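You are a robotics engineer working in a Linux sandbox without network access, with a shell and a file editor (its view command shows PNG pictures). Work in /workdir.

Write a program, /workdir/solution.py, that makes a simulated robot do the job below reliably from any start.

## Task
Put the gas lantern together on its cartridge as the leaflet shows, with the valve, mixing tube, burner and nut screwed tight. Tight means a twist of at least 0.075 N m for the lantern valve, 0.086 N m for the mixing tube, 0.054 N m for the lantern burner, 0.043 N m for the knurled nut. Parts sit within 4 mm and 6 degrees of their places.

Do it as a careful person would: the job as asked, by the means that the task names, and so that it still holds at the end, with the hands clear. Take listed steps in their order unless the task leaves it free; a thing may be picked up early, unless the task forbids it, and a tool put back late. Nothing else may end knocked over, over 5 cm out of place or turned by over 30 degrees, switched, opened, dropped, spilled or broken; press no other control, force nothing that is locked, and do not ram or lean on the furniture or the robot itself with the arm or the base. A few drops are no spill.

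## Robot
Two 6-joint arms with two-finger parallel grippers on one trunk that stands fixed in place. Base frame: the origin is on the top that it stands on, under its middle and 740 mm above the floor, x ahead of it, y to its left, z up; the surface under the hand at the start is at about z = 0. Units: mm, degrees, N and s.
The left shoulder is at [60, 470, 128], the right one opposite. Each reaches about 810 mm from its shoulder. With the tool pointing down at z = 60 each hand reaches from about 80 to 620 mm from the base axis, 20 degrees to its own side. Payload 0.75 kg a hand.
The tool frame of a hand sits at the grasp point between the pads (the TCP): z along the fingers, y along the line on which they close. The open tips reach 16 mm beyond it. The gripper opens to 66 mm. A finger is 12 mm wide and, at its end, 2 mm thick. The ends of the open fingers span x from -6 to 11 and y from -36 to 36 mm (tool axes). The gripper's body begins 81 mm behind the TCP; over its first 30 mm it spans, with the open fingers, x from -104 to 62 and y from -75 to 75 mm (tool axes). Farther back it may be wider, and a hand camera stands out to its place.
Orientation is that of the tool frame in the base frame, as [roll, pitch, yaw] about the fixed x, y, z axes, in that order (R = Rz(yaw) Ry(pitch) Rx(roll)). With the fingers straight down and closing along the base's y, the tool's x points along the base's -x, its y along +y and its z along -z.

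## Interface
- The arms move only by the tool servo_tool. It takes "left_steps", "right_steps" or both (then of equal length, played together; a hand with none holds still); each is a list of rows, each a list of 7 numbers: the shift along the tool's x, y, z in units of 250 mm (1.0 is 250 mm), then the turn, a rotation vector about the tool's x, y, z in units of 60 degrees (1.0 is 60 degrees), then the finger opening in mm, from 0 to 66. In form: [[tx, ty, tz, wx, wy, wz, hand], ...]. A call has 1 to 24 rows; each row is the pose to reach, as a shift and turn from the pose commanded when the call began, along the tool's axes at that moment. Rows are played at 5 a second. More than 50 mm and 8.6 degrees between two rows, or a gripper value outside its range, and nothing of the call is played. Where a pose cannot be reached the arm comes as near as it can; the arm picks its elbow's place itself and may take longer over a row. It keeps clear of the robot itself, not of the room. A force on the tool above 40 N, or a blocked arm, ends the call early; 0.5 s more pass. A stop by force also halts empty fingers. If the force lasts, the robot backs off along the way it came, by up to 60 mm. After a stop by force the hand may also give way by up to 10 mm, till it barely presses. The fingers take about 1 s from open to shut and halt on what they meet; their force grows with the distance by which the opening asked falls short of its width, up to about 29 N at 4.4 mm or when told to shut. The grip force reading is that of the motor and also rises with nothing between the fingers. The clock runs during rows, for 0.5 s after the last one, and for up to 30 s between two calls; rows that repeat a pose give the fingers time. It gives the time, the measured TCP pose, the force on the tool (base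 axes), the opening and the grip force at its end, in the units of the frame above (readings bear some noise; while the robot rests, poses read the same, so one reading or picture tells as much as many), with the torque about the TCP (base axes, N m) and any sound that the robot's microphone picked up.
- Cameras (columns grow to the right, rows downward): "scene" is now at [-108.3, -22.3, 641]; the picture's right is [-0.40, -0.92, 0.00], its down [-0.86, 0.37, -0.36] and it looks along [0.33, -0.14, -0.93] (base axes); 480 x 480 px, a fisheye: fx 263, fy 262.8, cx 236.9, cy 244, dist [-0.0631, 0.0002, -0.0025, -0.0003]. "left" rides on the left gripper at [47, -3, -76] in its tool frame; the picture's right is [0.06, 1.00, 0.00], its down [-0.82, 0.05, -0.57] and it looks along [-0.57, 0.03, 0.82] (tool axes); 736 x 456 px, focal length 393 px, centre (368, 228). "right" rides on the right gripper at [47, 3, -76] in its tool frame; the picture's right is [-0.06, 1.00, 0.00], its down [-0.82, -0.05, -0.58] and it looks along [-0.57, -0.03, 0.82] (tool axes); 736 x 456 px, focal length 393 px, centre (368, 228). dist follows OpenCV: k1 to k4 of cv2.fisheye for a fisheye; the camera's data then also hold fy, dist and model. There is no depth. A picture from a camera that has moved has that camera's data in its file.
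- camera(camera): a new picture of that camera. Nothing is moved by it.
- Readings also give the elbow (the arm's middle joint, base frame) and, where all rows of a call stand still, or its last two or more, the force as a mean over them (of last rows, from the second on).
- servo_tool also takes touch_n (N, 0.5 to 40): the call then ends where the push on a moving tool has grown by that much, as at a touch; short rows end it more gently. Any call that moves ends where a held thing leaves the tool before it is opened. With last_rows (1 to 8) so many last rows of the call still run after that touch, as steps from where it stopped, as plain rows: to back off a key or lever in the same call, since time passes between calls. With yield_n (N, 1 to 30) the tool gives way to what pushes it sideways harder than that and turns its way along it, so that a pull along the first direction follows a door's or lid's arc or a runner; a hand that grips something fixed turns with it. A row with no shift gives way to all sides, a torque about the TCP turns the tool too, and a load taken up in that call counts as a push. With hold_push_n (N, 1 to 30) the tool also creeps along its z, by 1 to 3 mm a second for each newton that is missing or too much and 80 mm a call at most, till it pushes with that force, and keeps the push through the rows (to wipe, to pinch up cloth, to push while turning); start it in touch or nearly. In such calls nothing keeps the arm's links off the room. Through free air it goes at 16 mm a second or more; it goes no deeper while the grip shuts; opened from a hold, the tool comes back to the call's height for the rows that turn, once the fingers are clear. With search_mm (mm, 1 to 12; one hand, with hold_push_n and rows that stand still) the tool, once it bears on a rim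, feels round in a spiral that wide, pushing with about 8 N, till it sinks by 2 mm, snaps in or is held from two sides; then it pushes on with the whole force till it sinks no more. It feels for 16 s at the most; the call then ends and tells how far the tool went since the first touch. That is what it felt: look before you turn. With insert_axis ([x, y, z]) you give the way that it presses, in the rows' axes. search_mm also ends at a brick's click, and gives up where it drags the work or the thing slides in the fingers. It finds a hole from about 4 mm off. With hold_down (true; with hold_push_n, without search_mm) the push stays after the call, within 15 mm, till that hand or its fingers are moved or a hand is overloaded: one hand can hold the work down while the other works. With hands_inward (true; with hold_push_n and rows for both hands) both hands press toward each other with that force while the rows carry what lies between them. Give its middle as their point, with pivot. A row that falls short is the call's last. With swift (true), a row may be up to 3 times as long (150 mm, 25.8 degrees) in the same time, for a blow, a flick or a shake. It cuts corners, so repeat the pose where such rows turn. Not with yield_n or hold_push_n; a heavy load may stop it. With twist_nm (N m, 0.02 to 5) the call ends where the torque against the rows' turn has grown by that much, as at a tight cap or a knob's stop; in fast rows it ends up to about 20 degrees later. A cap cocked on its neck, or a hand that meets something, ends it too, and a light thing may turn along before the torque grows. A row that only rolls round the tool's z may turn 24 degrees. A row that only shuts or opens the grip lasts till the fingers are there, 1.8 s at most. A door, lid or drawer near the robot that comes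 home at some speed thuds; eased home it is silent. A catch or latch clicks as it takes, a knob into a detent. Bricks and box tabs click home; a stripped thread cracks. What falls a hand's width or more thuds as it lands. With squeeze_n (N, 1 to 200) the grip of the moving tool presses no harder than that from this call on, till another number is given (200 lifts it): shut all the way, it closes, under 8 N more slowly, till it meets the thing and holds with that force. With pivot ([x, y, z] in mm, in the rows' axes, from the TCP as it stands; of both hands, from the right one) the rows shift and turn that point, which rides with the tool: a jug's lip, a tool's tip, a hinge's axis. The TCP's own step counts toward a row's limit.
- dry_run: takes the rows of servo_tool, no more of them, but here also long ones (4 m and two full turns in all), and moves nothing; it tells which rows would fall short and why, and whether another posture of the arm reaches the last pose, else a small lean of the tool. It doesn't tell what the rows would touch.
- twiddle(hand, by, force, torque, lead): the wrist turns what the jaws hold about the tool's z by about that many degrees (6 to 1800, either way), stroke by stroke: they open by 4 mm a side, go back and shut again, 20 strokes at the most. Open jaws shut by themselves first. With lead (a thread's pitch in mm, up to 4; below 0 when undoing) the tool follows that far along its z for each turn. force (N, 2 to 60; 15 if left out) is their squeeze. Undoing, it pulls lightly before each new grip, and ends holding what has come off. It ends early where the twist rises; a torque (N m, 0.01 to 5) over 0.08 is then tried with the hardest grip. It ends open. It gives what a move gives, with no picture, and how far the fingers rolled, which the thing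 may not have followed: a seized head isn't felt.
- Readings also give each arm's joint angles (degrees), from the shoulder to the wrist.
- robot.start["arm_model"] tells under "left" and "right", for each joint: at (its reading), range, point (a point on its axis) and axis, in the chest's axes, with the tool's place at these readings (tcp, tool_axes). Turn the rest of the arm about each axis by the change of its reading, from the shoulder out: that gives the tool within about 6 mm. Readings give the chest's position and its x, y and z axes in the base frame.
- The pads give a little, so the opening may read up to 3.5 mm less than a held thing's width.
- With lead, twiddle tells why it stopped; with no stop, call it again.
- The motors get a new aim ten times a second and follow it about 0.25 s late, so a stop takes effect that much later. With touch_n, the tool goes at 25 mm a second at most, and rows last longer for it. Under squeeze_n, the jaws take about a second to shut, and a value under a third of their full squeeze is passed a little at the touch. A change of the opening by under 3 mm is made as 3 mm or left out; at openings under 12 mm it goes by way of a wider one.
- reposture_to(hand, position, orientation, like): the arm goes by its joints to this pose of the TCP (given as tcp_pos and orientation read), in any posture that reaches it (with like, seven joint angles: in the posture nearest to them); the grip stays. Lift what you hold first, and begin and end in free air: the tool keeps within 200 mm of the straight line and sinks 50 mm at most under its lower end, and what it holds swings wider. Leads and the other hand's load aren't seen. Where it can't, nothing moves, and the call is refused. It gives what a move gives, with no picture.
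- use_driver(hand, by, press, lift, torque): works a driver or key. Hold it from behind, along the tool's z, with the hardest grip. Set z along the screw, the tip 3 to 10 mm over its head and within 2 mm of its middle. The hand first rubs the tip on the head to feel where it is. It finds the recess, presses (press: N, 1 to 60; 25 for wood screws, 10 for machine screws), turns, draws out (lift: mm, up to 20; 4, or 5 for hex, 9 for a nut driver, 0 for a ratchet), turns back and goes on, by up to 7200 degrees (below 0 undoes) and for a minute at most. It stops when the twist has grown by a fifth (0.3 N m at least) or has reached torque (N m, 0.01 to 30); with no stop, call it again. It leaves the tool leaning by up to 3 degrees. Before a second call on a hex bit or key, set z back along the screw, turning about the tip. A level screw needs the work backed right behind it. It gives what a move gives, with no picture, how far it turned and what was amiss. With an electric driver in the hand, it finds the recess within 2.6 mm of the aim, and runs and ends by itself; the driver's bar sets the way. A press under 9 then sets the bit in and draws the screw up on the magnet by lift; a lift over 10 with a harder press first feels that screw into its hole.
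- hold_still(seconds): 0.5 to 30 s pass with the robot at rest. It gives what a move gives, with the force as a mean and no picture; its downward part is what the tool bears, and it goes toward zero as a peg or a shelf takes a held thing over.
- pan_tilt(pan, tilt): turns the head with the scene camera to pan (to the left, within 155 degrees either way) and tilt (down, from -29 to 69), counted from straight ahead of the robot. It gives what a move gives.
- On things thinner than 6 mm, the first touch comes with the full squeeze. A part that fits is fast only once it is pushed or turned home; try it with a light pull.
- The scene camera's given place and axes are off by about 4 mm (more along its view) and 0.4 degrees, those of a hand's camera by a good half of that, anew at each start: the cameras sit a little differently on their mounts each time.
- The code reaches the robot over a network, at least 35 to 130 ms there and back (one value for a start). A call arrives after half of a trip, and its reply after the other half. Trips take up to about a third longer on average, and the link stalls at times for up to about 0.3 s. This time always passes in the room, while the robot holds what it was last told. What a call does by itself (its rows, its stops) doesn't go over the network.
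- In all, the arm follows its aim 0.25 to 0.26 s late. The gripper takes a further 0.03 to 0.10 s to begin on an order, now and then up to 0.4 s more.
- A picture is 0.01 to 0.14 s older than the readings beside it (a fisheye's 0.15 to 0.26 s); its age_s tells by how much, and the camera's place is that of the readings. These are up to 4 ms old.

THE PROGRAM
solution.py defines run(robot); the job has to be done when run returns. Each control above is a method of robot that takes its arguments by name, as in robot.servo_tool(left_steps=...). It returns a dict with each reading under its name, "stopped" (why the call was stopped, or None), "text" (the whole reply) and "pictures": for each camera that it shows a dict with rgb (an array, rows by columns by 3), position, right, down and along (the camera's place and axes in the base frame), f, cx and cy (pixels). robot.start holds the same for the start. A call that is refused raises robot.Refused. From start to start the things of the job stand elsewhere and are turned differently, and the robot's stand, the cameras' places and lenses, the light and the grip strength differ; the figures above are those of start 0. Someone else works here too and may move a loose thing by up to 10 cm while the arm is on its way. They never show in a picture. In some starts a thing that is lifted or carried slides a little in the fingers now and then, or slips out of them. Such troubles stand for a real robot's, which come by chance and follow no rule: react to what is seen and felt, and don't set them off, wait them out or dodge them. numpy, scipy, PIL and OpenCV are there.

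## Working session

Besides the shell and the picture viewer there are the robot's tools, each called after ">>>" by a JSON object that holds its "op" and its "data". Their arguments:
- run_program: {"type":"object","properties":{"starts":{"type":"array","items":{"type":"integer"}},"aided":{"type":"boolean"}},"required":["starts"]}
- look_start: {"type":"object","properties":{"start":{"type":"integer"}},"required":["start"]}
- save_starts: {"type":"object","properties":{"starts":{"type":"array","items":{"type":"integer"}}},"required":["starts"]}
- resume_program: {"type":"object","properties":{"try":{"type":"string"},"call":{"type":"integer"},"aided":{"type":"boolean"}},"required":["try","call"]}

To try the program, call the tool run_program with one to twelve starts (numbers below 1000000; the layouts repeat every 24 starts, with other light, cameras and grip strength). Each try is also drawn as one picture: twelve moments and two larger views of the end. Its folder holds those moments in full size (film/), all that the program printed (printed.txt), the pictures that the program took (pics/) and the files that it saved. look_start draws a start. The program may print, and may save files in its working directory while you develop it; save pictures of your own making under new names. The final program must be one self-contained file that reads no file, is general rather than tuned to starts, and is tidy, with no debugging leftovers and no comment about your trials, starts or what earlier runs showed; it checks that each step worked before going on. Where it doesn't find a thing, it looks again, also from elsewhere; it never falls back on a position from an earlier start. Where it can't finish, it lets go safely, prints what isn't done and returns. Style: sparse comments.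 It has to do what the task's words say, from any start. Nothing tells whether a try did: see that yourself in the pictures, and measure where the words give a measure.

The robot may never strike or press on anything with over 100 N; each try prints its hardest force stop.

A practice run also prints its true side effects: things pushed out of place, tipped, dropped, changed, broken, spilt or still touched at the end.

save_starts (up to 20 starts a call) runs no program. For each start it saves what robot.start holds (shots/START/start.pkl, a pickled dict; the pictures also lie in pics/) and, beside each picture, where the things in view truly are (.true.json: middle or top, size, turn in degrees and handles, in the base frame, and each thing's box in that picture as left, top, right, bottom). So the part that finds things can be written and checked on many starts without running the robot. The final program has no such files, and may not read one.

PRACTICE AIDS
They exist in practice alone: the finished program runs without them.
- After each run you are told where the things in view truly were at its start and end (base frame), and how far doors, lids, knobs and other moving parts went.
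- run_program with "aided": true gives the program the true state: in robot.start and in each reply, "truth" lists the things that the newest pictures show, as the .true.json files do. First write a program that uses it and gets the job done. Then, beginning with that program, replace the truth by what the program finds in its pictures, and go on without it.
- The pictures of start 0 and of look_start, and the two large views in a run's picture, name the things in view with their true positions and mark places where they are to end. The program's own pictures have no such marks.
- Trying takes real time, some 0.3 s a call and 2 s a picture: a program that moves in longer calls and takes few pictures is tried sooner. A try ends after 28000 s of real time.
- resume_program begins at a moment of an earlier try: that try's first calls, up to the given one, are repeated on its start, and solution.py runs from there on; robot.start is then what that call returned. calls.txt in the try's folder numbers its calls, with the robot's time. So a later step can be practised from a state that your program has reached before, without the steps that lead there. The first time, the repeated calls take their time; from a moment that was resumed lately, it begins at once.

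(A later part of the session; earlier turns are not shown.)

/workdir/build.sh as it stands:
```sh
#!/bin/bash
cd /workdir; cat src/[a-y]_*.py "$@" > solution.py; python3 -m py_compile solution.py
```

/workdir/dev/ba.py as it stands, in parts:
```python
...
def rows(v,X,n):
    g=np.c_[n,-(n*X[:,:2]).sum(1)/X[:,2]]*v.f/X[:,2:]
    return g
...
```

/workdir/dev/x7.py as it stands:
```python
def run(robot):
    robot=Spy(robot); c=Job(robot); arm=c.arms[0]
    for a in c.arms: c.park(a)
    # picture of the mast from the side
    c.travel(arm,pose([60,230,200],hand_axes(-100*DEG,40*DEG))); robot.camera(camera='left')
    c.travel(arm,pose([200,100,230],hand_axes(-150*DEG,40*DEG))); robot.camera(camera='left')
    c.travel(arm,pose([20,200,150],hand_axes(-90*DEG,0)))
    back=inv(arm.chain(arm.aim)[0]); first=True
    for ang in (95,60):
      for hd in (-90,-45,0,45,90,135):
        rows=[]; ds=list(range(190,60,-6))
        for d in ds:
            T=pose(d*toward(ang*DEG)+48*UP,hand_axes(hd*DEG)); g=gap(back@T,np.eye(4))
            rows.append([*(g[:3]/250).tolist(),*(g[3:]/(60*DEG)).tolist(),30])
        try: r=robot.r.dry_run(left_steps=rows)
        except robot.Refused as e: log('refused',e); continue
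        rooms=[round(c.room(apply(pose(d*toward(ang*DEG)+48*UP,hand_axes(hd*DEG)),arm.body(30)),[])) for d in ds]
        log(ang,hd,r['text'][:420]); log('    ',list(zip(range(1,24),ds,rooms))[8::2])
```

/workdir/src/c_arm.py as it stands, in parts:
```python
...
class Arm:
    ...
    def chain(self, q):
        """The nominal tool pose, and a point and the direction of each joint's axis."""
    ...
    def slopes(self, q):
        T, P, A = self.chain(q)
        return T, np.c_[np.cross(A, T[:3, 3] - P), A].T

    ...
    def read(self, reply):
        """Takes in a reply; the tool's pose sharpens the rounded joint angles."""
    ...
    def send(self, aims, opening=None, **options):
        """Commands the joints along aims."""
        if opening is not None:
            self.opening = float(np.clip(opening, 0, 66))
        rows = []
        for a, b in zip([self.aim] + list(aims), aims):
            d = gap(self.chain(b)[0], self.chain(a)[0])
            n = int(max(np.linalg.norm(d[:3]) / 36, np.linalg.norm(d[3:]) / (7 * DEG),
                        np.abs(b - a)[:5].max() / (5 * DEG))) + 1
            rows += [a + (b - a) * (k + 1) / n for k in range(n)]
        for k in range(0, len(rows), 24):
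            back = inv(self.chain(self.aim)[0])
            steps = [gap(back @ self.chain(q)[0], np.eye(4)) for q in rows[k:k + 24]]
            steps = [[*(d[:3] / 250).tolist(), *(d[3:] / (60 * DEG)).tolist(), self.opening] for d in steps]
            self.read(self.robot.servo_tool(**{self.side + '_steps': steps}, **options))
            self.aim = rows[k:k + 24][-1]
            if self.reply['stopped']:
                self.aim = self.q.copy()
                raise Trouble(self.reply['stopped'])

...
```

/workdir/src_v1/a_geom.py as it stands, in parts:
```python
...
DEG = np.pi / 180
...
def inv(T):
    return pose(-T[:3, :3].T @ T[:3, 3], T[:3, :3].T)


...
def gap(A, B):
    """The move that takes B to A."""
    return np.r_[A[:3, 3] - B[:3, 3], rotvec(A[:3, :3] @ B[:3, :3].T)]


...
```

```bash
cd /workdir && python3 - <<'E'
def sub(f,a,b):
    s=open(f).read(); assert s.count(a)==1,(f,a); open(f,'w').write(s.replace(a,b))
f='src/c_arm.py'
sub(f,"""        rows = []
        for a, b in zip([self.aim] + list(aims), aims):
            d = gap(self.chain(b)[0], self.chain(a)[0])
            n = int(max(np.linalg.norm(d[:3]) / 36, np.linalg.norm(d[3:]) / (7 * DEG),
                        np.abs(b - a)[:5].max() / (5 * DEG))) + 1
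            rows += [a + (b - a) * (k + 1) / n for k in range(n)]
        for k in range(0, len(rows), 24):
            back = inv(self.chain(self.aim)[0])
            steps = [gap(back @ self.chain(q)[0], np.eye(4)) for q in rows[k:k + 24]]
""","""        rows = []
        for a, b in zip([self.aim] + list(aims), aims):
            rates = np.array([self.slopes(q)[1] @ (b - a) for q in np.linspace(a, b, 5)])
            n = int(max(np.linalg.norm(rates[:, :3], axis=1).max() / 38, np.abs(b - a)[:5].max() / (5 * DEG),
                        np.linalg.norm(rates[:, 3:], axis=1).max() / (7 * DEG))) + 1
            rows += [a + (b - a) * (k + 1) / n for k in range(n)]
        for k in range(0, len(rows), 24):
            back = inv(self.chain(self.aim)[0])
            steps = [gap(back @ self.chain(q)[0], np.eye(4)) for q in rows[k:k + 24]]
""")
E
./build.sh src/z_debug.py dev/x7.py
```

```text
(no output)
```

>>> {"op": "run_program", "data": {"starts": [0], "aided": true}}

```text
start 0: the program ran to its end; ended at 22 s after 19 calls; force stops 0; side effects: none; picture: runs/020_start0/film.png
truly, at the start (base frame, mm): globe seat middle [1.0, 225.0, 8.0], turned -90.0 degrees; mesh mantle middle [272.0, 276.0, 15.0], turned -87.0 degrees; wire guard middle [267.0, -214.0, 36.0], turned -82.0 degrees; glass globe middle [265.0, -318.0, 50.0], turned -88.0 degrees; heat shield middle [125.0, -134.0, 7.0], turned -90.0 degrees; lantern hood middle [150.0, -314.0, 13.0], turned -77.0 degrees; lantern valve middle [93.0, 201.0, 22.0], turned -87.0 degrees; mixing tube middle [265.0, 188.0, 28.0], turned -87.0 degrees; lantern burner middle [356.0, 257.0, 47.0], turned -89.0 degrees; knurled nut middle [13.0, -180.0, 10.0], turned -110.0 degrees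; gas cartridge middle [178.0, 0.0, 48.0], turned -90.0 degrees; lantern leaflet middle [433.0, -369.0, 133.0], turned -89.0 degrees; jet holder middle [169.0, 204.0, 6.0], turned -77.0 degrees
truly, at the end (base frame, mm): globe seat middle [1.0, 225.0, 8.0], turned -90.0 degrees; mesh mantle middle [272.0, 276.0, 15.0], turned -87.0 degrees; wire guard middle [267.0, -214.0, 36.0], turned -82.0 degrees; glass globe middle [265.0, -318.0, 50.0], turned -88.0 degrees; heat shield middle [125.0, -134.0, 7.0], turned -90.0 degrees; lantern hood middle [150.0, -314.0, 13.0], turned -77.0 degrees; mixing tube middle [265.0, 188.0, 28.0], turned -87.0 degrees; lantern burner middle [356.0, 257.0, 47.0], turned -89.0 degrees; knurled nut middle [13.0, -180.0, 10.0], turned -110.0 degrees; jet holder middle [169.0, 204.0, 6.0], turned -77.0 degrees; lantern leaflet middle [433.0, -369.0, 133.0], turned -89.0 degrees; gas cartridge middle [178.0, 0.0, 48.0], turned -90.0 degrees
```

```bash
cd /workdir && grep -v REPLY runs/020_start0/log.txt | cut -c1-420; ls runs/020_start0/pics; python3 - <<'E'
import cv2,glob,numpy as np
fs=sorted(glob.glob('/workdir/runs/020_start0/pics/*left.png'))[-2:]
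cv2.imwrite('/tmp/m.jpg',np.hstack([cv2.imread(f)[::-1,::-1] for f in fs]))
E
```

```text
[0]    travel spare 86 via 0
[1]    travel spare 86 via 0
[2]    travel spare 40 via 0
[4]    travel spare 47 via 0
[6]    travel spare 21 via 0
[7] 95 -90 left hand would fall short: row 11, 12, 13, 14, 15, 16, 17, 18, 19, 20, 21, 22 (row 11: the arm would meet the robot's body; short by 5.0 mm and 0.0 degrees; no clear posture reaches the last pose from here; it does with the tool turned by [0.0, 15.0, 0.0] degrees about the base axes)
[7]      [(9, 142, -4), (11, 130, -16), (13, 118, -28), (15, 106, -39), (17, 94, -32), (19, 82, -32), (21, 70, -34)]
[7] 95 -45 left hand would fall short: row 20, 21, 22 (row 20: the arm would meet the robot's body; short by 4.0 mm and 0.0 degrees; no clear posture reaches the last pose from here; it does with the tool turned by [-21.0, 21.0, 0.0] degrees about the base axes)
[7]      [(9, 142, 21), (11, 130, 9), (13, 118, -3), (15, 106, -15), (17, 94, -26), (19, 82, -38), (21, 70, -33)]
[7] 95 0 left hand would fall short: row 18, 19, 20, 21, 22 (row 18: the arm would meet the robot's body; short by 8.0 mm and 0.0 degrees; no clear posture reaches the last pose from here)
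[7]      [(9, 142, 24), (11, 130, 13), (13, 118, 1), (15, 106, -11), (17, 94, -23), (19, 82, -35), (21, 70, -37)]
[7] 95 45 left hand would fall short: row 19, 20, 21, 22 (row 19: the arm would meet the robot's body; short by 9.0 mm and 0.0 degrees; no clear posture reaches the last pose from here)
[7]      [(9, 142, 32), (11, 130, 20), (13, 118, 8), (15, 106, -4), (17, 94, -16), (19, 82, -27), (21, 70, -35)]
[7] 95 90 left hand would fall short: row 1, 2, 3, 4, 5, 6, 7, 8, 9, 10, 11, 12, 13, 14, 15, 16, 17, 18, 19, 20, 21, 22 (row 1: joint 6 at its end (1 is at the shoulder); short by 12.0 mm and 19.0 degrees; no clear posture reaches the last pose from here; it does with the tool turned by [-15.0, 0.0, 0.0] degrees about the base axes)
[7]      [(9, 142, 38), (11, 130, 26), (13, 118, 14), (15, 106, 2), (17, 94, -10), (19, 82, -22), (21, 70, -34)]
[7] 95 135 left hand would fall short: row 20, 21, 22 (row 20: the arm would meet the robot's body; short by 8.0 mm and 0.0 degrees; no clear posture reaches the last pose from here; it does with the tool turned by [-21.0, 21.0, 0.0] degrees about the base axes)
[7]      [(9, 142, 21), (11, 130, 9), (13, 118, -3), (15, 106, -15), (17, 94, -26), (19, 82, -38), (21, 70, -33)]
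[7] 60 -90 left hand would fall short: row 22 (row 22: the arm would meet the robot's body; short by 8.0 mm and 0.0 degrees; no clear posture reaches the last pose from here; it does with the tool turned by [0.0, 30.0, 0.0] degrees about the base axes)
[7]      [(9, 142, 30), (11, 130, 22), (13, 118, 15), (15, 106, 9), (17, 94, 4), (19, 82, -7), (21, 70, -17)]
[7] 60 -45 left hand would fall short: row 18, 19, 20, 21, 22 (row 18: the arm would meet the robot's body; short by 8.0 mm and 0.0 degrees; no clear posture reaches the last pose from here)
[7]      [(9, 142, 43), (11, 130, 32), (13, 118, 20), (15, 106, 8), (17, 94, -3), (19, 82, -15), (21, 70, -26)]
[7] 60 0 left hand would fall short: row 18, 19, 20, 21, 22 (row 18: the arm would meet the robot's body; short by 8.0 mm and 0.0 degrees; no clear posture reaches the last pose from here)
[7]      [(9, 142, 41), (11, 130, 30), (13, 118, 20), (15, 106, 10), (17, 94, 2), (19, 82, -5), (21, 70, -15)]
[7] 60 45 left hand would fall short: row 21, 22 (row 21: the arm would meet the robot's body; short by 5.0 mm and 0.0 degrees; no clear posture reaches the last pose from here; it does with the tool turned by [-11.0, -11.0, 0.0] degrees about the base axes)
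[7]      [(9, 142, 56), (11, 130, 45), (13, 118, 33), (15, 106, 21), (17, 94, 10), (19, 82, -2), (21, 70, -13)]
[7] 60 90 left hand would fall short: row 8, 9, 10, 11, 12, 13, 14, 15, 16, 17, 18, 19, 20, 21, 22 (row 8: joint 6 at its end (1 is at the shoulder); short by 8.0 mm and 1.0 degrees; no clear posture reaches the last pose from here; it does with the tool turned by [0.0, 30.0, 0.0] degrees about the base axes)
[7]      [(9, 142, 49), (11, 130, 38), (13, 118, 26), (15, 106, 15), (17, 94, 4), (19, 82, -7), (21, 70, -17)]
[7] 60 135 left hand would fall short: row 17, 18, 19, 20, 21, 22 (row 17: the arm would meet the robot's body; short by 4.0 mm and 0.0 degrees; no clear posture reaches the last pose from here)
[7]      [(9, 142, 43), (11, 130, 32), (13, 118, 20), (15, 106, 8), (17, 94, -3), (19, 82, -15), (21, 70, -26)]
000_left.json
000_left.png
000_right.json
000_right.png
000_scene.json
000_scene.png
005_left.json
005_left.png
008_left.json
008_left.png
```

View /tmp/m.jpg

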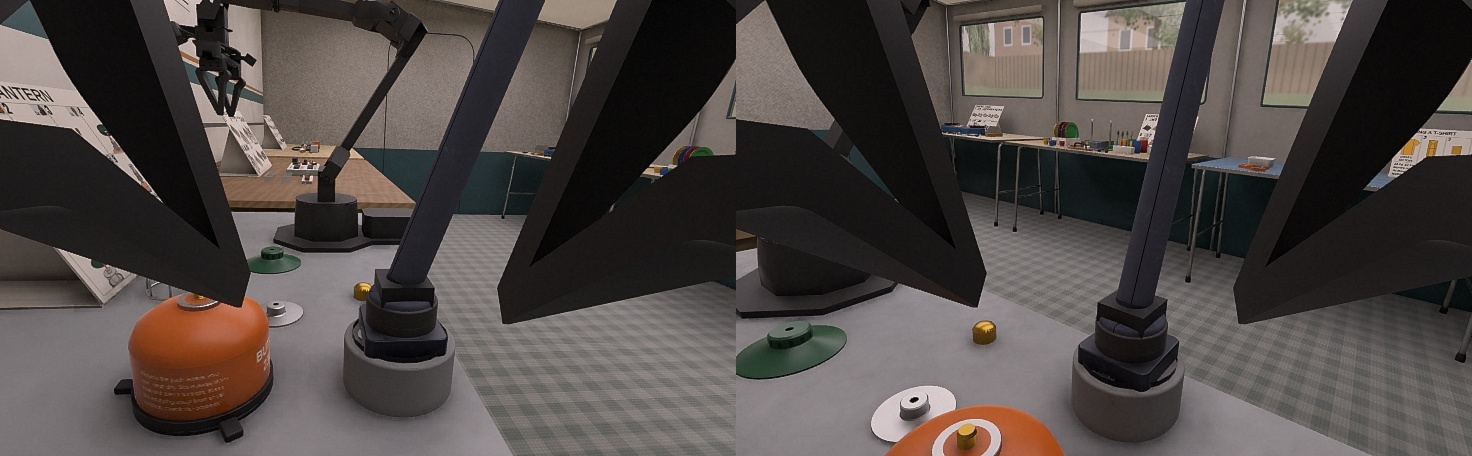

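```bash
cd /workdir; ls; wc -l src/*.py dev/*.py; cat build.sh; cat src/a_geom.py
```

```text
__pycache__
build.sh
dev
lg.sh
mont.py
pics
runs
shots
solution.py
src
src_v1
start0
   227 src/a_geom.py
   257 src/b_vision.py
   213 src/c_arm.py
   351 src/d_cell.py
   368 src/e_job.py
    82 src/z_debug.py
   134 dev/ba.py
     6 dev/ba2.py
    32 dev/base0.py
     7 dev/bav.py
    12 dev/cal1.py
    27 dev/cal2.py
     6 dev/chk1.py
    20 dev/chk2.py
     1 dev/cp.py
    12 dev/e1.py
    10 dev/e2.py
    20 dev/e3.py
    31 dev/e4.py
    31 dev/e5.py
    25 dev/e6.py
    20 dev/fing.py
   101 dev/geo.py
    25 dev/k1.py
    23 dev/k2.py
     9 dev/k3.py
    17 dev/k4.py
    23 dev/k5.py
    23 dev/kin0.py
     6 dev/mk.py
    18 dev/off.py
    23 dev/shapes.py
    15 dev/sheet.py
    10 dev/t1.py
    22 dev/t2.py
    23 dev/t3.py
    17 dev/t4.py
    31 dev/t5.py
     8 dev/t6.py
    19 dev/t_col.py
    14 dev/t_leaf.py
    34 dev/t_leaf2.py
    33 dev/t_leaf3.py
    33 dev/t_scene.py
    30 dev/t_scene2.py
   115 dev/vis0.py
    79 dev/vis1.py
    10 dev/x1.py
    12 dev/x2.py
    27 dev/x3.py
    20 dev/x4.py
    27 dev/x5.py
    10 dev/x6.py
    18 dev/x7.py
  2767 total
#!/bin/bash
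cd /workdir; cat src/[a-y]_*.py "$@" > solution.py; python3 -m py_compile solution.py
"""Puts the gas lantern together on its cartridge.

The outlines of the parts are fitted to the hand cameras' pictures. One filter follows where the parts
are and how far the arms truly lie from their readings; the arms are steered by that estimate.
Lengths are in mm, angles in radians, poses are 4 x 4 matrices.
"""
import cv2
import numpy as np

DEG = np.pi / 180
UP = np.array([0, 0, 1.])


# ---------------------------------------------------------------- poses

def rot(v):
    return cv2.Rodrigues(np.asarray(v, float))[0]


def rotvec(R):
    v = np.array([R[2, 1] - R[1, 2], R[0, 2] - R[2, 0], R[1, 0] - R[0, 1]]) / 2
    s, c = np.linalg.norm(v), (np.trace(R) - 1) / 2
    return v * np.arctan2(s, c) / max(s, 1e-12) if c > -.99 else cv2.Rodrigues(R)[0].ravel()


def pose(t=(0, 0, 0), R=np.eye(3)):
    T = np.eye(4)
    T[:3, :3], T[:3, 3] = R, t
    return T


def inv(T):
    return pose(-T[:3, :3].T @ T[:3, 3], T[:3, :3].T)


def apply(T, P):
    return P @ T[:3, :3].T + T[:3, 3]


def moved(T, d):
    """T shifted by d[:3] and turned about its own origin by d[3:]."""
    return pose(T[:3, 3] + d[:3], rot(d[3:]) @ T[:3, :3])


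def gap(A, B):
    """The move that takes B to A."""
    return np.r_[A[:3, 3] - B[:3, 3], rotvec(A[:3, :3] @ B[:3, :3].T)]


def raised(T, z):
    return pose(z * UP) @ T


def skew(v):
    return np.array([[0, -v[2], v[1]], [v[2], 0, -v[0]], [-v[1], v[0], 0]])


def unit(v):
    return v / np.maximum(np.linalg.norm(v, axis=-1, keepdims=True), 1e-9)


def bearing(v):
    return np.arctan2(v[1], v[0])


def toward(angle):
    return np.array([np.cos(angle), np.sin(angle), 0])


def wrap(angle, period=2 * np.pi):
    return (angle + period / 2) % period - period / 2


def squared(columns):
    u, _, vt = np.linalg.svd(np.array(columns, float).T)
    return u @ vt


def spread(xy=0., z=0., tilt=0., yaw=0.):
    """Standard deviations of a pose, from mm and degrees."""
    return np.array([xy, xy, z, tilt * DEG, tilt * DEG, yaw * DEG])


# ---------------------------------------------------------------- shapes

class Lathe:
    """A body of revolution, from closed anticlockwise (r, z) outlines; marks are further circles."""

    def __init__(self, *outlines, marks=(), crease=25, clear=False):
        corners, sides = [], []
        for line in outlines:
            line = np.array(line, float)
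            run = np.roll(line, -1, 0) - line
            normal = unit(np.c_[run[:, 1], -run[:, 0]])
            for i, (r, z) in enumerate(line):
                if r > 0:
                    sharp = normal[i] @ normal[i - 1] < np.cos(crease * DEG)
                    corners.append([r, z, *normal[i - 1], *normal[i], sharp])
                if r > 0 or run[i, 0] > 0:
                    sides.append([r, z, *run[i], *normal[i]])
        corners += [[r, z, nr, nz, nr, nz, 1] for r, z, nr, nz in marks]
        self.corners, self.sides, self.clear = np.array(corners), np.array(sides), clear
        self.radius, self.height = self.corners[:, :2].max(0)

    def hides(self, P, eye):
        hit = np.zeros(len(P), bool)
        if self.clear:
            return hit
        D = eye - P
        r, z, dr, dz = self.sides.T[:4]
        dz = np.where(np.abs(dz) < 1e-3, 1e-3, dz)
        a0, a1 = r + dr / dz * (P[:, 2:] - z), dr / dz * D[:, 2:]
        A = (D[:, :2] ** 2).sum(1)[:, None] - a1 ** 2
        B = (P[:, :2] * D[:, :2]).sum(1)[:, None] - a0 * a1
        disc = B * B - A * ((P[:, :2] ** 2).sum(1)[:, None] - a0 ** 2)
        for sign in (1, -1):
            t = (-B + sign * np.sqrt(np.maximum(disc, 0))) / np.where(np.abs(A) < 1e-9, 1e-9, A)
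            along = (P[:, 2:] + t * D[:, 2:] - z) / dz
            hit |= ((disc > 0) & (t > 0) & (t < 1) & (along >= 0) & (along <= 1)).any(1)
        return hit

    def edges(self, eye, step):
        """Points and tangents of the creases and silhouettes that are seen from eye."""
        rows = []
        for i, (r, z, ar, az, br, bz, sharp) in enumerate(self.corners):
            n = max(10, int(2 * np.pi * r / step))
            a = (np.arange(n) + .37 * i) * 2 * np.pi / n
            out = eye[0] * np.cos(a) + eye[1] * np.sin(a) - r
            front, back = out * ar + (eye[2] - z) * az > 0, out * br + (eye[2] - z) * bz > 0
            a = a[front | back if sharp else front != back]
            rows.append(np.column_stack([a, np.tile([r, z, 0, 1, 0, ar + br, az + bz], (len(a), 1))]))
        for r, z, dr, dz, nr, nz in self.sides[self.sides[:, 4] > 1e-3]:
            cos = (r - nz * (eye[2] - z) / nr) / max(np.hypot(*eye[:2]), 1e-6)
            n = int(np.hypot(dr, dz) / step + .5)
            if abs(cos) < 1 and n:
                rows += [[[bearing(eye) + sign * np.arccos(cos), r + k * dr, z + k * dz, dr, 0, dz, nr, nz]]
                         for sign in (1, -1) for k in (np.arange(n) + .5) / n]
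        a, r, z, tr, ta, tz, nr, nz = np.vstack(rows).T
        c, s = np.cos(a), np.sin(a)
        P = np.c_[r * c, r * s, z]
        seen = ~self.hides(P + .15 * unit(np.c_[nr * c, nr * s, nz]), eye)
        return P[seen], unit(np.c_[tr * c - ta * s, tr * s + ta * c, tz])[seen]


def along_segments(A, B, step):
    n = (np.linalg.norm(B - A, axis=1) / step).astype(int)
    i = np.repeat(np.arange(len(A)), n)
    share = (np.arange(len(i)) - np.repeat(np.cumsum(n) - n, n) + 1) / (n[i] + 1)
    return A[i] + share[:, None] * (B - A)[i], unit(B - A)[i], i


class Prisms:
    """Convex solids, each given as (number of corners, angle of the first, (r, z) sections)."""

    def __init__(self, *solids):
        lines, self.solids = [], []
        for n, first, sections in solids:
            a = first * DEG + np.arange(n) * 2 * np.pi / n
            rings = [np.c_[r * np.cos(a), r * np.sin(a), np.full(n, z)] for r, z in sections]
            walls = [unit(np.cross(np.roll(lo, -1, 0) - lo, hi - lo)) for lo, hi in zip(rings, rings[1:])]
            faces = [np.tile(-UP, (n, 1))] + walls + [np.tile(UP, (n, 1))]
            for k, ring in enumerate(rings):
                lines += zip(ring, np.roll(ring, -1, 0), faces[k], faces[k + 1])
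            for k, wall in enumerate(walls):
                lines += zip(rings[k], rings[k + 1], np.roll(wall, 1, 0), wall)
            N = np.vstack(walls + [UP, -UP])
            self.solids.append((N, (N * np.vstack(rings[:-1] + [rings[-1][0], rings[0][0]])).sum(1)))
        self.lines = np.array(lines)
        self.radius, self.height = np.hypot(*self.lines[:, 0, :2].T).max(), self.lines[:, 0, 2].max()

    def hides(self, P, eye):
        hit = np.zeros(len(P), bool)
        for N, level in self.solids:
            rate = (eye - P) @ N.T
            t = (level - P @ N.T) / np.where(np.abs(rate) < 1e-9, 1e-9, rate)
            hit |= np.maximum(np.where(rate < 0, t, 0).max(1), 0) < np.minimum(np.where(rate >= 0, t, 1).min(1), 1)
        return hit

    def edges(self, eye, step):
        lines = self.lines[((eye - self.lines[:, :1]) * self.lines[:, 2:]).sum(2).max(1) > 0]
        P, T, i = along_segments(lines[:, 0], lines[:, 1], step)
        seen = ~self.hides(P + .15 * (lines[i, 2] + lines[i, 3]), eye)
        return P[seen], T[seen]


class Fingers:
    """The fingers' sharp edges and their outlines in the tool frame, at one opening."""
    LINES = np.array([[(7.5, .09, 16), (-1.66, .01, 16)], [(-1.66, .01, 16), (-23.5, 6.04, -45)],
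                      [(8.4, 2.51, 15), (15.73, 17.8, -20.97)]])
    OUTLINE = np.array([(7.5, 0, 16.5), (-3, 0, 16.5), (-27, 6.5, -48), (-27, 60, -48), (30, 60, -48),
                        (29, 18, -45), (19.5, 20, -36), (7.5, 1.5, 16.5)])
    radius, height = 30, 0

    def __init__(self, width):
        self.lines = np.vstack([(self.LINES + [0, width / 2, 0]) * [1, s, 1] for s in (1, -1)])
        self.outlines = [(self.OUTLINE + [0, width / 2, 0]) * [1, s, 1] for s in (1, -1)]

    def edges(self, eye, step):
        return along_segments(self.lines[:, 0], self.lines[:, 1], step)[:2]


def wire(r, z):
    return [(r + 1.7 * np.cos(a), z + 1.7 * np.sin(a)) for a in np.arange(8) * np.pi / 4]


SHAPES = {
    'cartridge': Lathe([(0, 0), (56.8, 0), (56.8, 2.1), (57.1, 2.1), (57.1, 11.7), (54.2, 11.7), (54.2, 55.8),
                        (49.3, 67), (36.2, 76.5), (17, 81.3), (17, 85.7), (4.8, 85.7), (4.8, 91.6), (3.9, 94.7),
                        (0, 94.7)], marks=[(11.85, 85.7, 0, 1)], crease=40),
    'valve': Lathe([(0, 0), (15.2, 0), (16, 1), (16, 28.6), (15.1, 30), (7.8, 30), (7.8, 42.7), (7.5, 43.7),
                    (4.1, 43.7), (4.1, 20), (0, 20)], crease=30),
    'holder': Prisms((4, 45, [(31.2, 0), (31.2, 11.7)]), (6, 0, [(6.5, 11.7), (6.5, 22.4), (4.2, 24.9)])),
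    'jet': Prisms((6, 0, [(6.5, 8), (6.5, 18.5), (4.2, 21)])),
    'seat': Lathe([(8.45, 0), (41.9, 0), (41.9, 14.45), (39.9, 14.45), (39.9, 2.1), (33, 2.1), (33, 8.5),
                   (31.4, 8.5), (31.4, 2.1), (8.45, 2.1)]),
    'tube': Lathe([(0, 0), (13.75, 0), (13.75, 23.2), (12.05, 27.7), (6.95, 29.9), (6.95, 45.9), (4.7, 45.9),
                   (4.7, 52.9), (3.9, 54.7), (0, 54.7)], crease=28),
    'burner': Lathe([(0, 0), (11.9, 0), (11.9, 16.8), (11, 18.5), (3, 18.5), (3, 92.6), (1.95, 94), (0, 94)],
                    marks=[(3, 84.4, 1, 0)], crease=35),
    'mantle': Lathe([(3.5, 0), (8.4, 0), (14, 5), (14, 23.8), (9.9, 30), (3.5, 30)], crease=30),
    'guard': Lathe(wire(36.2, 1.7), wire(36.2, 38), wire(36.2, 70.2)),
    'globe': Lathe([(27.5, 0), (29.9, 0), (29.9, 99.8), (27.5, 99.8)], clear=True),
    'shield': Lathe([(3.35, 0), (32.5, 0), (32.5, 2), (11.1, 3.5), (11.1, 12.8), (9.9, 13.5), (3.35, 13.5)]),
    'hood': Lathe([(3.45, 0), (47.1, 0), (47.1, 1.4), (18, 12.7), (18, 22.7), (16, 24.8), (3.45, 24.8)]),
    'nut': Lathe([(0, 0), (12.9, 0), (12.9, 13.1), (10.3, 17), (5.5, 19.6), (0, 20)],
                 marks=[(12.9, 13.1, 1, .5)], crease=60),
}
```

```bash
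cd /workdir; cat src/b_vision.py
```

```text
# ---------------------------------------------------------------- pictures

class View:
    """One picture; points are given in its camera's frame."""

    def __init__(self, picture):
        self.picture, self.rgb = picture, np.ascontiguousarray(picture['rgb'])
        self.f, self.centre = float(picture['f']), np.array([picture['cx'], picture['cy']], np.float32) - .5
        self.dist = picture.get('dist')
        self.given = pose(picture['position'], squared([picture['right'], picture['down'], picture['along']]))
        self.size = np.array(self.rgb.shape[1::-1])
        self.smooth = cv2.GaussianBlur(self.rgb.astype(np.float32), (0, 0), .7)
        self.blind = np.ones(self.rgb.shape[:2], np.uint8)
        self.blind[3:-3, 3:-3] = 0
        self.maps = None

    def halved(self):
        half = View(dict(self.picture, rgb=cv2.resize(self.rgb, None, fx=.5, fy=.5, interpolation=cv2.INTER_AREA),
                         **{key: self.picture[key] / 2 for key in ('f', 'cx', 'cy')}))
        half.blind |= self.blind[::2, ::2]
        return half

    def project(self, X):
        u = X[..., :2] / np.maximum(X[..., 2:], 1)
        if self.dist is not None:
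            r = np.maximum(np.linalg.norm(u, axis=-1, keepdims=True), 1e-6)
            a = np.arctan(r)
            u = u / r * a * (1 + a * a * (float(self.dist[0]) + a * a * float(self.dist[1] + self.dist[2])))
        return u * self.f + self.centre

    def pixel(self, u):
        u = np.clip(u + .5, 0, self.size - 1).astype(np.int32)
        return u[..., 1], u[..., 0]

    def tint(self, X):
        r, g, b = np.log(self.smooth[self.pixel(self.project(X))] + 8).T
        return np.c_[(r + g + b) / 3, r - b, g - (r + b) / 2]

    def cover(self, outlines):
        mask = np.zeros_like(self.blind)
        for X in outlines:
            cv2.fillPoly(mask, [self.project(X).round().astype(np.int32)], 1)
        self.blind |= cv2.dilate(mask, np.ones((11, 11), np.uint8))

    def outline(self, shape, T, pixels, others=()):
        """A shape's edge samples: points, picture points and normals, and which of them are in sight."""
        P, tangent = shape.edges(inv(T)[:3, 3], pixels * np.linalg.norm(apply(T, shape.height / 2 * UP)) / self.f)
        X = apply(T, P)
        u = self.project(X)
        run = unit(self.project(apply(T, P + .1 * tangent)) - u)
        free = X[:, 2] > 20
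        for other, S in others:
            free[free] = ~other.hides(apply(inv(S), X[free]), inv(S)[:3, 3])
        return X[free], u[free], (run[:, ::-1] * [1, -1])[free], self.blind[self.pixel(u[free])] == 0

    def edge_maps(self):
        """Edge strength, for each of eight directions."""
        if self.maps is None:
            coarse = self.dist is None
            image = cv2.GaussianBlur(np.sqrt(self.rgb.astype(np.float32) + 8) * 20, (0, 0), 1.1 if coarse else .6)
            gx, gy = cv2.Sobel(image, -1, 1, 0) / 8, cv2.Sobel(image, -1, 0, 1) / 8
            e = np.array([np.linalg.norm(gx * float(np.cos(a)) + gy * float(np.sin(a)), axis=2)
                          for a in np.arange(8) * np.pi / 8])
            e = np.maximum(e - .8 * np.roll(e, 4, 0), 0)
            self.maps = np.array([cv2.GaussianBlur(m, (0, 0), 1.2 if coarse else .5) for m in e / (e + 3)])
            self.maps -= .8 * cv2.GaussianBlur(self.maps.mean(0), (0, 0), 5)
            self.maps[:, self.blind > 0] = .03
        return self.maps

    def match(self, u, normal, reach):
        """Offset and strength of the best edge along each normal."""
        d = np.arange(-reach - .5, reach + .75, .5)
        line = u[:, None] + d[:, None] * normal[:, None]
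        aside = (normal[:, ::-1] * [-1, 1])[:, None]
        rgb = sum(cv2.remap(self.smooth, (line + k * aside).astype(np.float32), None, cv2.INTER_LINEAR,
                            borderMode=cv2.BORDER_REPLICATE) for k in (-1.5, 0, 1.5)) / 3
        g = np.linalg.norm(rgb[:, 2:] - rgb[:, :-2], axis=2) * np.sqrt(40 / (rgb.mean((1, 2)) + 15))[:, None]
        a, b, c, d = g[:, :-2], g[:, 1:-1], g[:, 2:], d[2:-2]
        peak = np.where((b >= a) & (b > c), b, 0)
        j = np.argmax(peak / (peak + 6) * np.exp(-.5 * (d / (.6 * reach)) ** 2), 1)
        a, b, c, peak = (m[np.arange(len(u)), j] for m in (a, b, c, peak))
        return d[j] + .5 * np.clip(.5 * (a - c) / np.minimum(a - 2 * b + c, -1e-6), -.5, .5), peak

    def slopes(self, X, normal, T):
        """How the edge points move along their normals with the pose."""
        g = np.c_[normal, -(normal * X[:, :2]).sum(1) / X[:, 2]] * self.f / X[:, 2:]
        return np.c_[g, np.cross(X - T[:3, 3], g)]


def samples(n):
    """Evenly scattered points in the six-dimensional cube from -1 to 1."""
    return 2 * ((.5 + np.arange(n)[:, None] * 1.1127756842787055 ** -np.arange(1, 7)) % 1) - 1


def scan(view, shape, T, cov, others=(), keep=3):
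    """Tries the poses that cov allows around T; gives the best few as (score, pose)."""
    X, _, normal, _ = view.outline(shape, T, 4 if view.dist is None else 2, others)
    if len(X) < 12:
        return []
    pick = np.linspace(0, len(X) - 1, min(len(X), 130)).astype(int)
    X, normal = X[pick], normal[pick]
    root = np.linalg.cholesky(cov + 1e-12 * np.eye(6))
    _, pixels, axes = np.linalg.svd(view.slopes(X, normal, T) @ root / np.sqrt(len(X)), full_matrices=False)
    cells = np.maximum(pixels * (2.2 if view.dist is None else 4), 1)
    z = 2.4 * samples(int(min(np.prod(cells), 30000))) * (cells > 1)
    moves = (z @ axes @ root.T).astype(np.float32)
    direction = np.round(np.arctan2(normal[:, 1], normal[:, 0]) * 8 / np.pi).astype(int) % 8
    levers = np.array([np.c_[np.eye(3), -skew(x - T[:3, 3])] for x in X], np.float32).reshape(-1, 6).T
    shifts, score = [], []
    for chunk in np.array_split(moves, len(moves) // 3000 + 1):
        u = view.project(X.astype(np.float32) + (chunk @ levers).reshape(len(chunk), -1, 3))
        score.append(view.edge_maps()[(direction, *view.pixel(u))].mean(1))
        shifts.append(u[:, ::16])
    score, shifts, best = np.concatenate(score), np.concatenate(shifts), []
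    while len(best) < keep and score.max() > -1:
        i = np.argmax(score)
        best.append((score[i], moved(T, moves[i].astype(float))))
        score[np.abs(shifts - shifts[i]).max((1, 2)) < 6] = -1
    return best


class Fit:
    """A shape's pose fitted to a picture's edges from start, under the prior (mean, cov)."""

    def __init__(self, view, shape, start, mean, cov, others=()):
        self.T, self.score, self.count, self.share = start, 0., 0, 0.
        prior = np.linalg.inv(cov + 1e-12 * np.eye(6))
        for reach in (6, 4, 3, 2.5, 2.5):
            X, u, normal, seen = view.outline(shape, self.T, 3.5, others)
            if seen.sum() < 15:
                return
            off, strength = view.match(u[seen], normal[seen], reach)
            J, d = view.slopes(X[seen], normal[seen], self.T), np.zeros(6)
            for _ in range(3):
                w = (strength > 1.5) * strength / (strength + 6) / (1 + ((J @ d - off) * 5 / reach) ** 2)
                self.info = J.T @ (J * w[:, None])
                d = np.linalg.solve(self.info + prior, J.T @ (w * off) - prior @ gap(self.T, mean))
            self.T, miss = moved(self.T, d), J @ d - off
        self.slope = J.T @ (w * miss)
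        self.count, self.share = seen.sum(), seen.mean()
        self.score = np.mean(strength / (strength + 3) * np.exp(-.5 * (miss / .7) ** 2))
        self.merit = self.score * self.share ** .3 - .004 * gap(self.T, mean) @ prior @ gap(self.T, mean)


# Brightness, red against blue and green of each part, relative to the table.
TINTS = {
    'cartridge': (-.1, 1, .02), 'valve': (-.64, .44, .1), 'holder': (-.21, .67, .07), 'seat': (-.8, -.13, .3),
    'tube': (-.47, 1.09, .3), 'burner': (-.08, .03, 0), 'mantle': (.12, .07, 0), 'guard': (-.03, .01, 0),
    'globe': (-.12, -.01, .03), 'shield': (0, .04, 0), 'hood': (-.71, -.13, .3), 'nut': (-.29, 1.06, .3),
}
CIRCLE = np.array([toward(a) for a in np.arange(12) * np.pi / 6])


def off_colour(view, name, T, table):
    """How badly the colours in and around a part at T suit that part standing on the table."""
    shape, wanted = SHAPES[name], np.array(TINTS[name])
    around = np.median(view.tint(apply(T, CIRCLE * (shape.radius + 14))), 0)
    inside = view.tint(apply(T, CIRCLE * shape.radius / 2 + UP * min(shape.height / 2, 15))).mean(0)
    z = np.r_[(inside - around - wanted) / (np.array([.1, .025, .012]) + .18 * np.abs(wanted) + .03 * abs(wanted[1])),
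              (around - table) / [.2, .12 if name == 'cartridge' else .03, .02]]
    return np.log1p(z @ z / 6)


def find_leaflet(view, table):
    """The pose of the middle of the leaflet's foot, y pointing to its back; None if it isn't seen."""
    grey = np.log(view.smooth.mean(2) + 8) - table[0]
    pale = cv2.morphologyEx((grey > .17).astype(np.uint8), cv2.MORPH_CLOSE, np.ones((5, 5), np.uint8))
    bare = np.abs(grey + .15) < .3
    x, v, dx, dv = np.array([(x, 0, 0, 1) for x in np.linspace(-195, 195, 11)]
                            + [(s * 210, v, -s, 0) for s in (1, -1) for v in range(15, 200, 30)]).T
    best = np.eye(4)
    for step, span, turns, margin in ((14, 650, np.arange(0, 360, 4), 14), (3, 24, np.arange(-5, 6), 6)):
        rims = [np.c_[x + k * dx, (v + k * dv) * .45, np.maximum(v + k * dv, 0) * .89] for k in (margin, -margin)]
        spots = best[:3, 3] + np.mgrid[-span:span:step, -span:span:step, :1].reshape(3, -1).T
        top = 0
        for R in [rot(turn * DEG * UP) @ best[:3, :3] for turn in turns]:
            facing = spots[unit(spots) @ R[:, 1] > .4]
            inner, outer = (view.pixel(view.project(apply(inv(view.given), facing[:, None] + rim @ R.T)))
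                            for rim in rims)
            score = (pale[inner] * bare[outer]).mean(1)
            if score.max(initial=0) > top:
                top, best = score.max(), pose(facing[np.argmax(score)], R)
    return best if top > .55 else None


# ---------------------------------------------------------------- estimate

class Filter:
    """Kalman filter over the errors of all frames."""

    def __init__(self, frames=26):
        self.x, self.P, self.used = np.zeros(6 * frames), np.zeros((6 * frames, 6 * frames)), 0

    def claim(self):
        self.used += 6
        return slice(self.used - 6, self.used)

    def forget(self, slot, sigma):
        self.x[slot] = self.P[slot] = self.P[:, slot] = 0
        self.loosen(slot, sigma)

    def loosen(self, slot, sigma):
        root = np.diag(sigma) if sigma.ndim == 1 else sigma
        self.P[slot, slot] += root @ root.T

    def relative(self, eye, frame):
        """The frame's pose as seen from eye, and its slopes with the state."""
        (A, JA), (B, JB) = eye.locate(), frame.locate()
        J, R = JB - JA, A[:3, :3].T
        return inv(A) @ B, np.vstack([R @ (J[:3] - skew(B[:3, 3]) @ J[3:]), R @ J[3:]])

    def absorb(self, eye, frame, fit, noise, gate=np.inf):
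        """Takes a fit in, unless it disagrees with the estimate by more than gate."""
        damp = np.linalg.inv(np.eye(6) + fit.info @ noise)
        info, slope, before = damp @ fit.info, damp @ fit.slope, self.x.copy()
        for _ in range(3):
            T, H = self.relative(eye, frame)
            cov = H @ self.P @ H.T
            gain = np.linalg.inv(np.eye(6) + info @ cov)
            pull = gain @ (info @ (gap(T, fit.T) - H @ (self.x - before)) + slope)
            self.x = before - self.P @ H.T @ pull
        self.surprise = pull @ (cov + noise) @ pull
        if self.surprise > gate:
            self.x = before
            return False
        self.P -= self.P @ H.T @ gain @ info @ H @ self.P
        self.P = (self.P + self.P.T) / 2
        return True


class Frame:
    """An uncertain pose in a parent frame."""

    def __init__(self, est, parent=None, T=np.eye(4), sigma=np.zeros(6)):
        self.est, self.slot = est, est.claim()
        self.put(parent, T, sigma)

    def put(self, parent, T, sigma):
        self.parent, self.rest = parent, T
        self.est.forget(self.slot, sigma)

    @property
    def local(self):
        return moved(self.rest, self.est.x[self.slot])

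    @property
    def T(self):
        return self.locate()[0]

    def locate(self):
        """The pose in the base frame, and the twist that each state gives it."""
        T, J = self.parent.locate() if self.parent else (np.eye(4), np.zeros((6, len(self.est.x))))
        R, T = T[:3, :3], T @ self.local
        J[:, self.slot] = np.block([[R, skew(T[:3, 3]) @ R], [np.zeros((3, 3)), R]])
        return T, J
```

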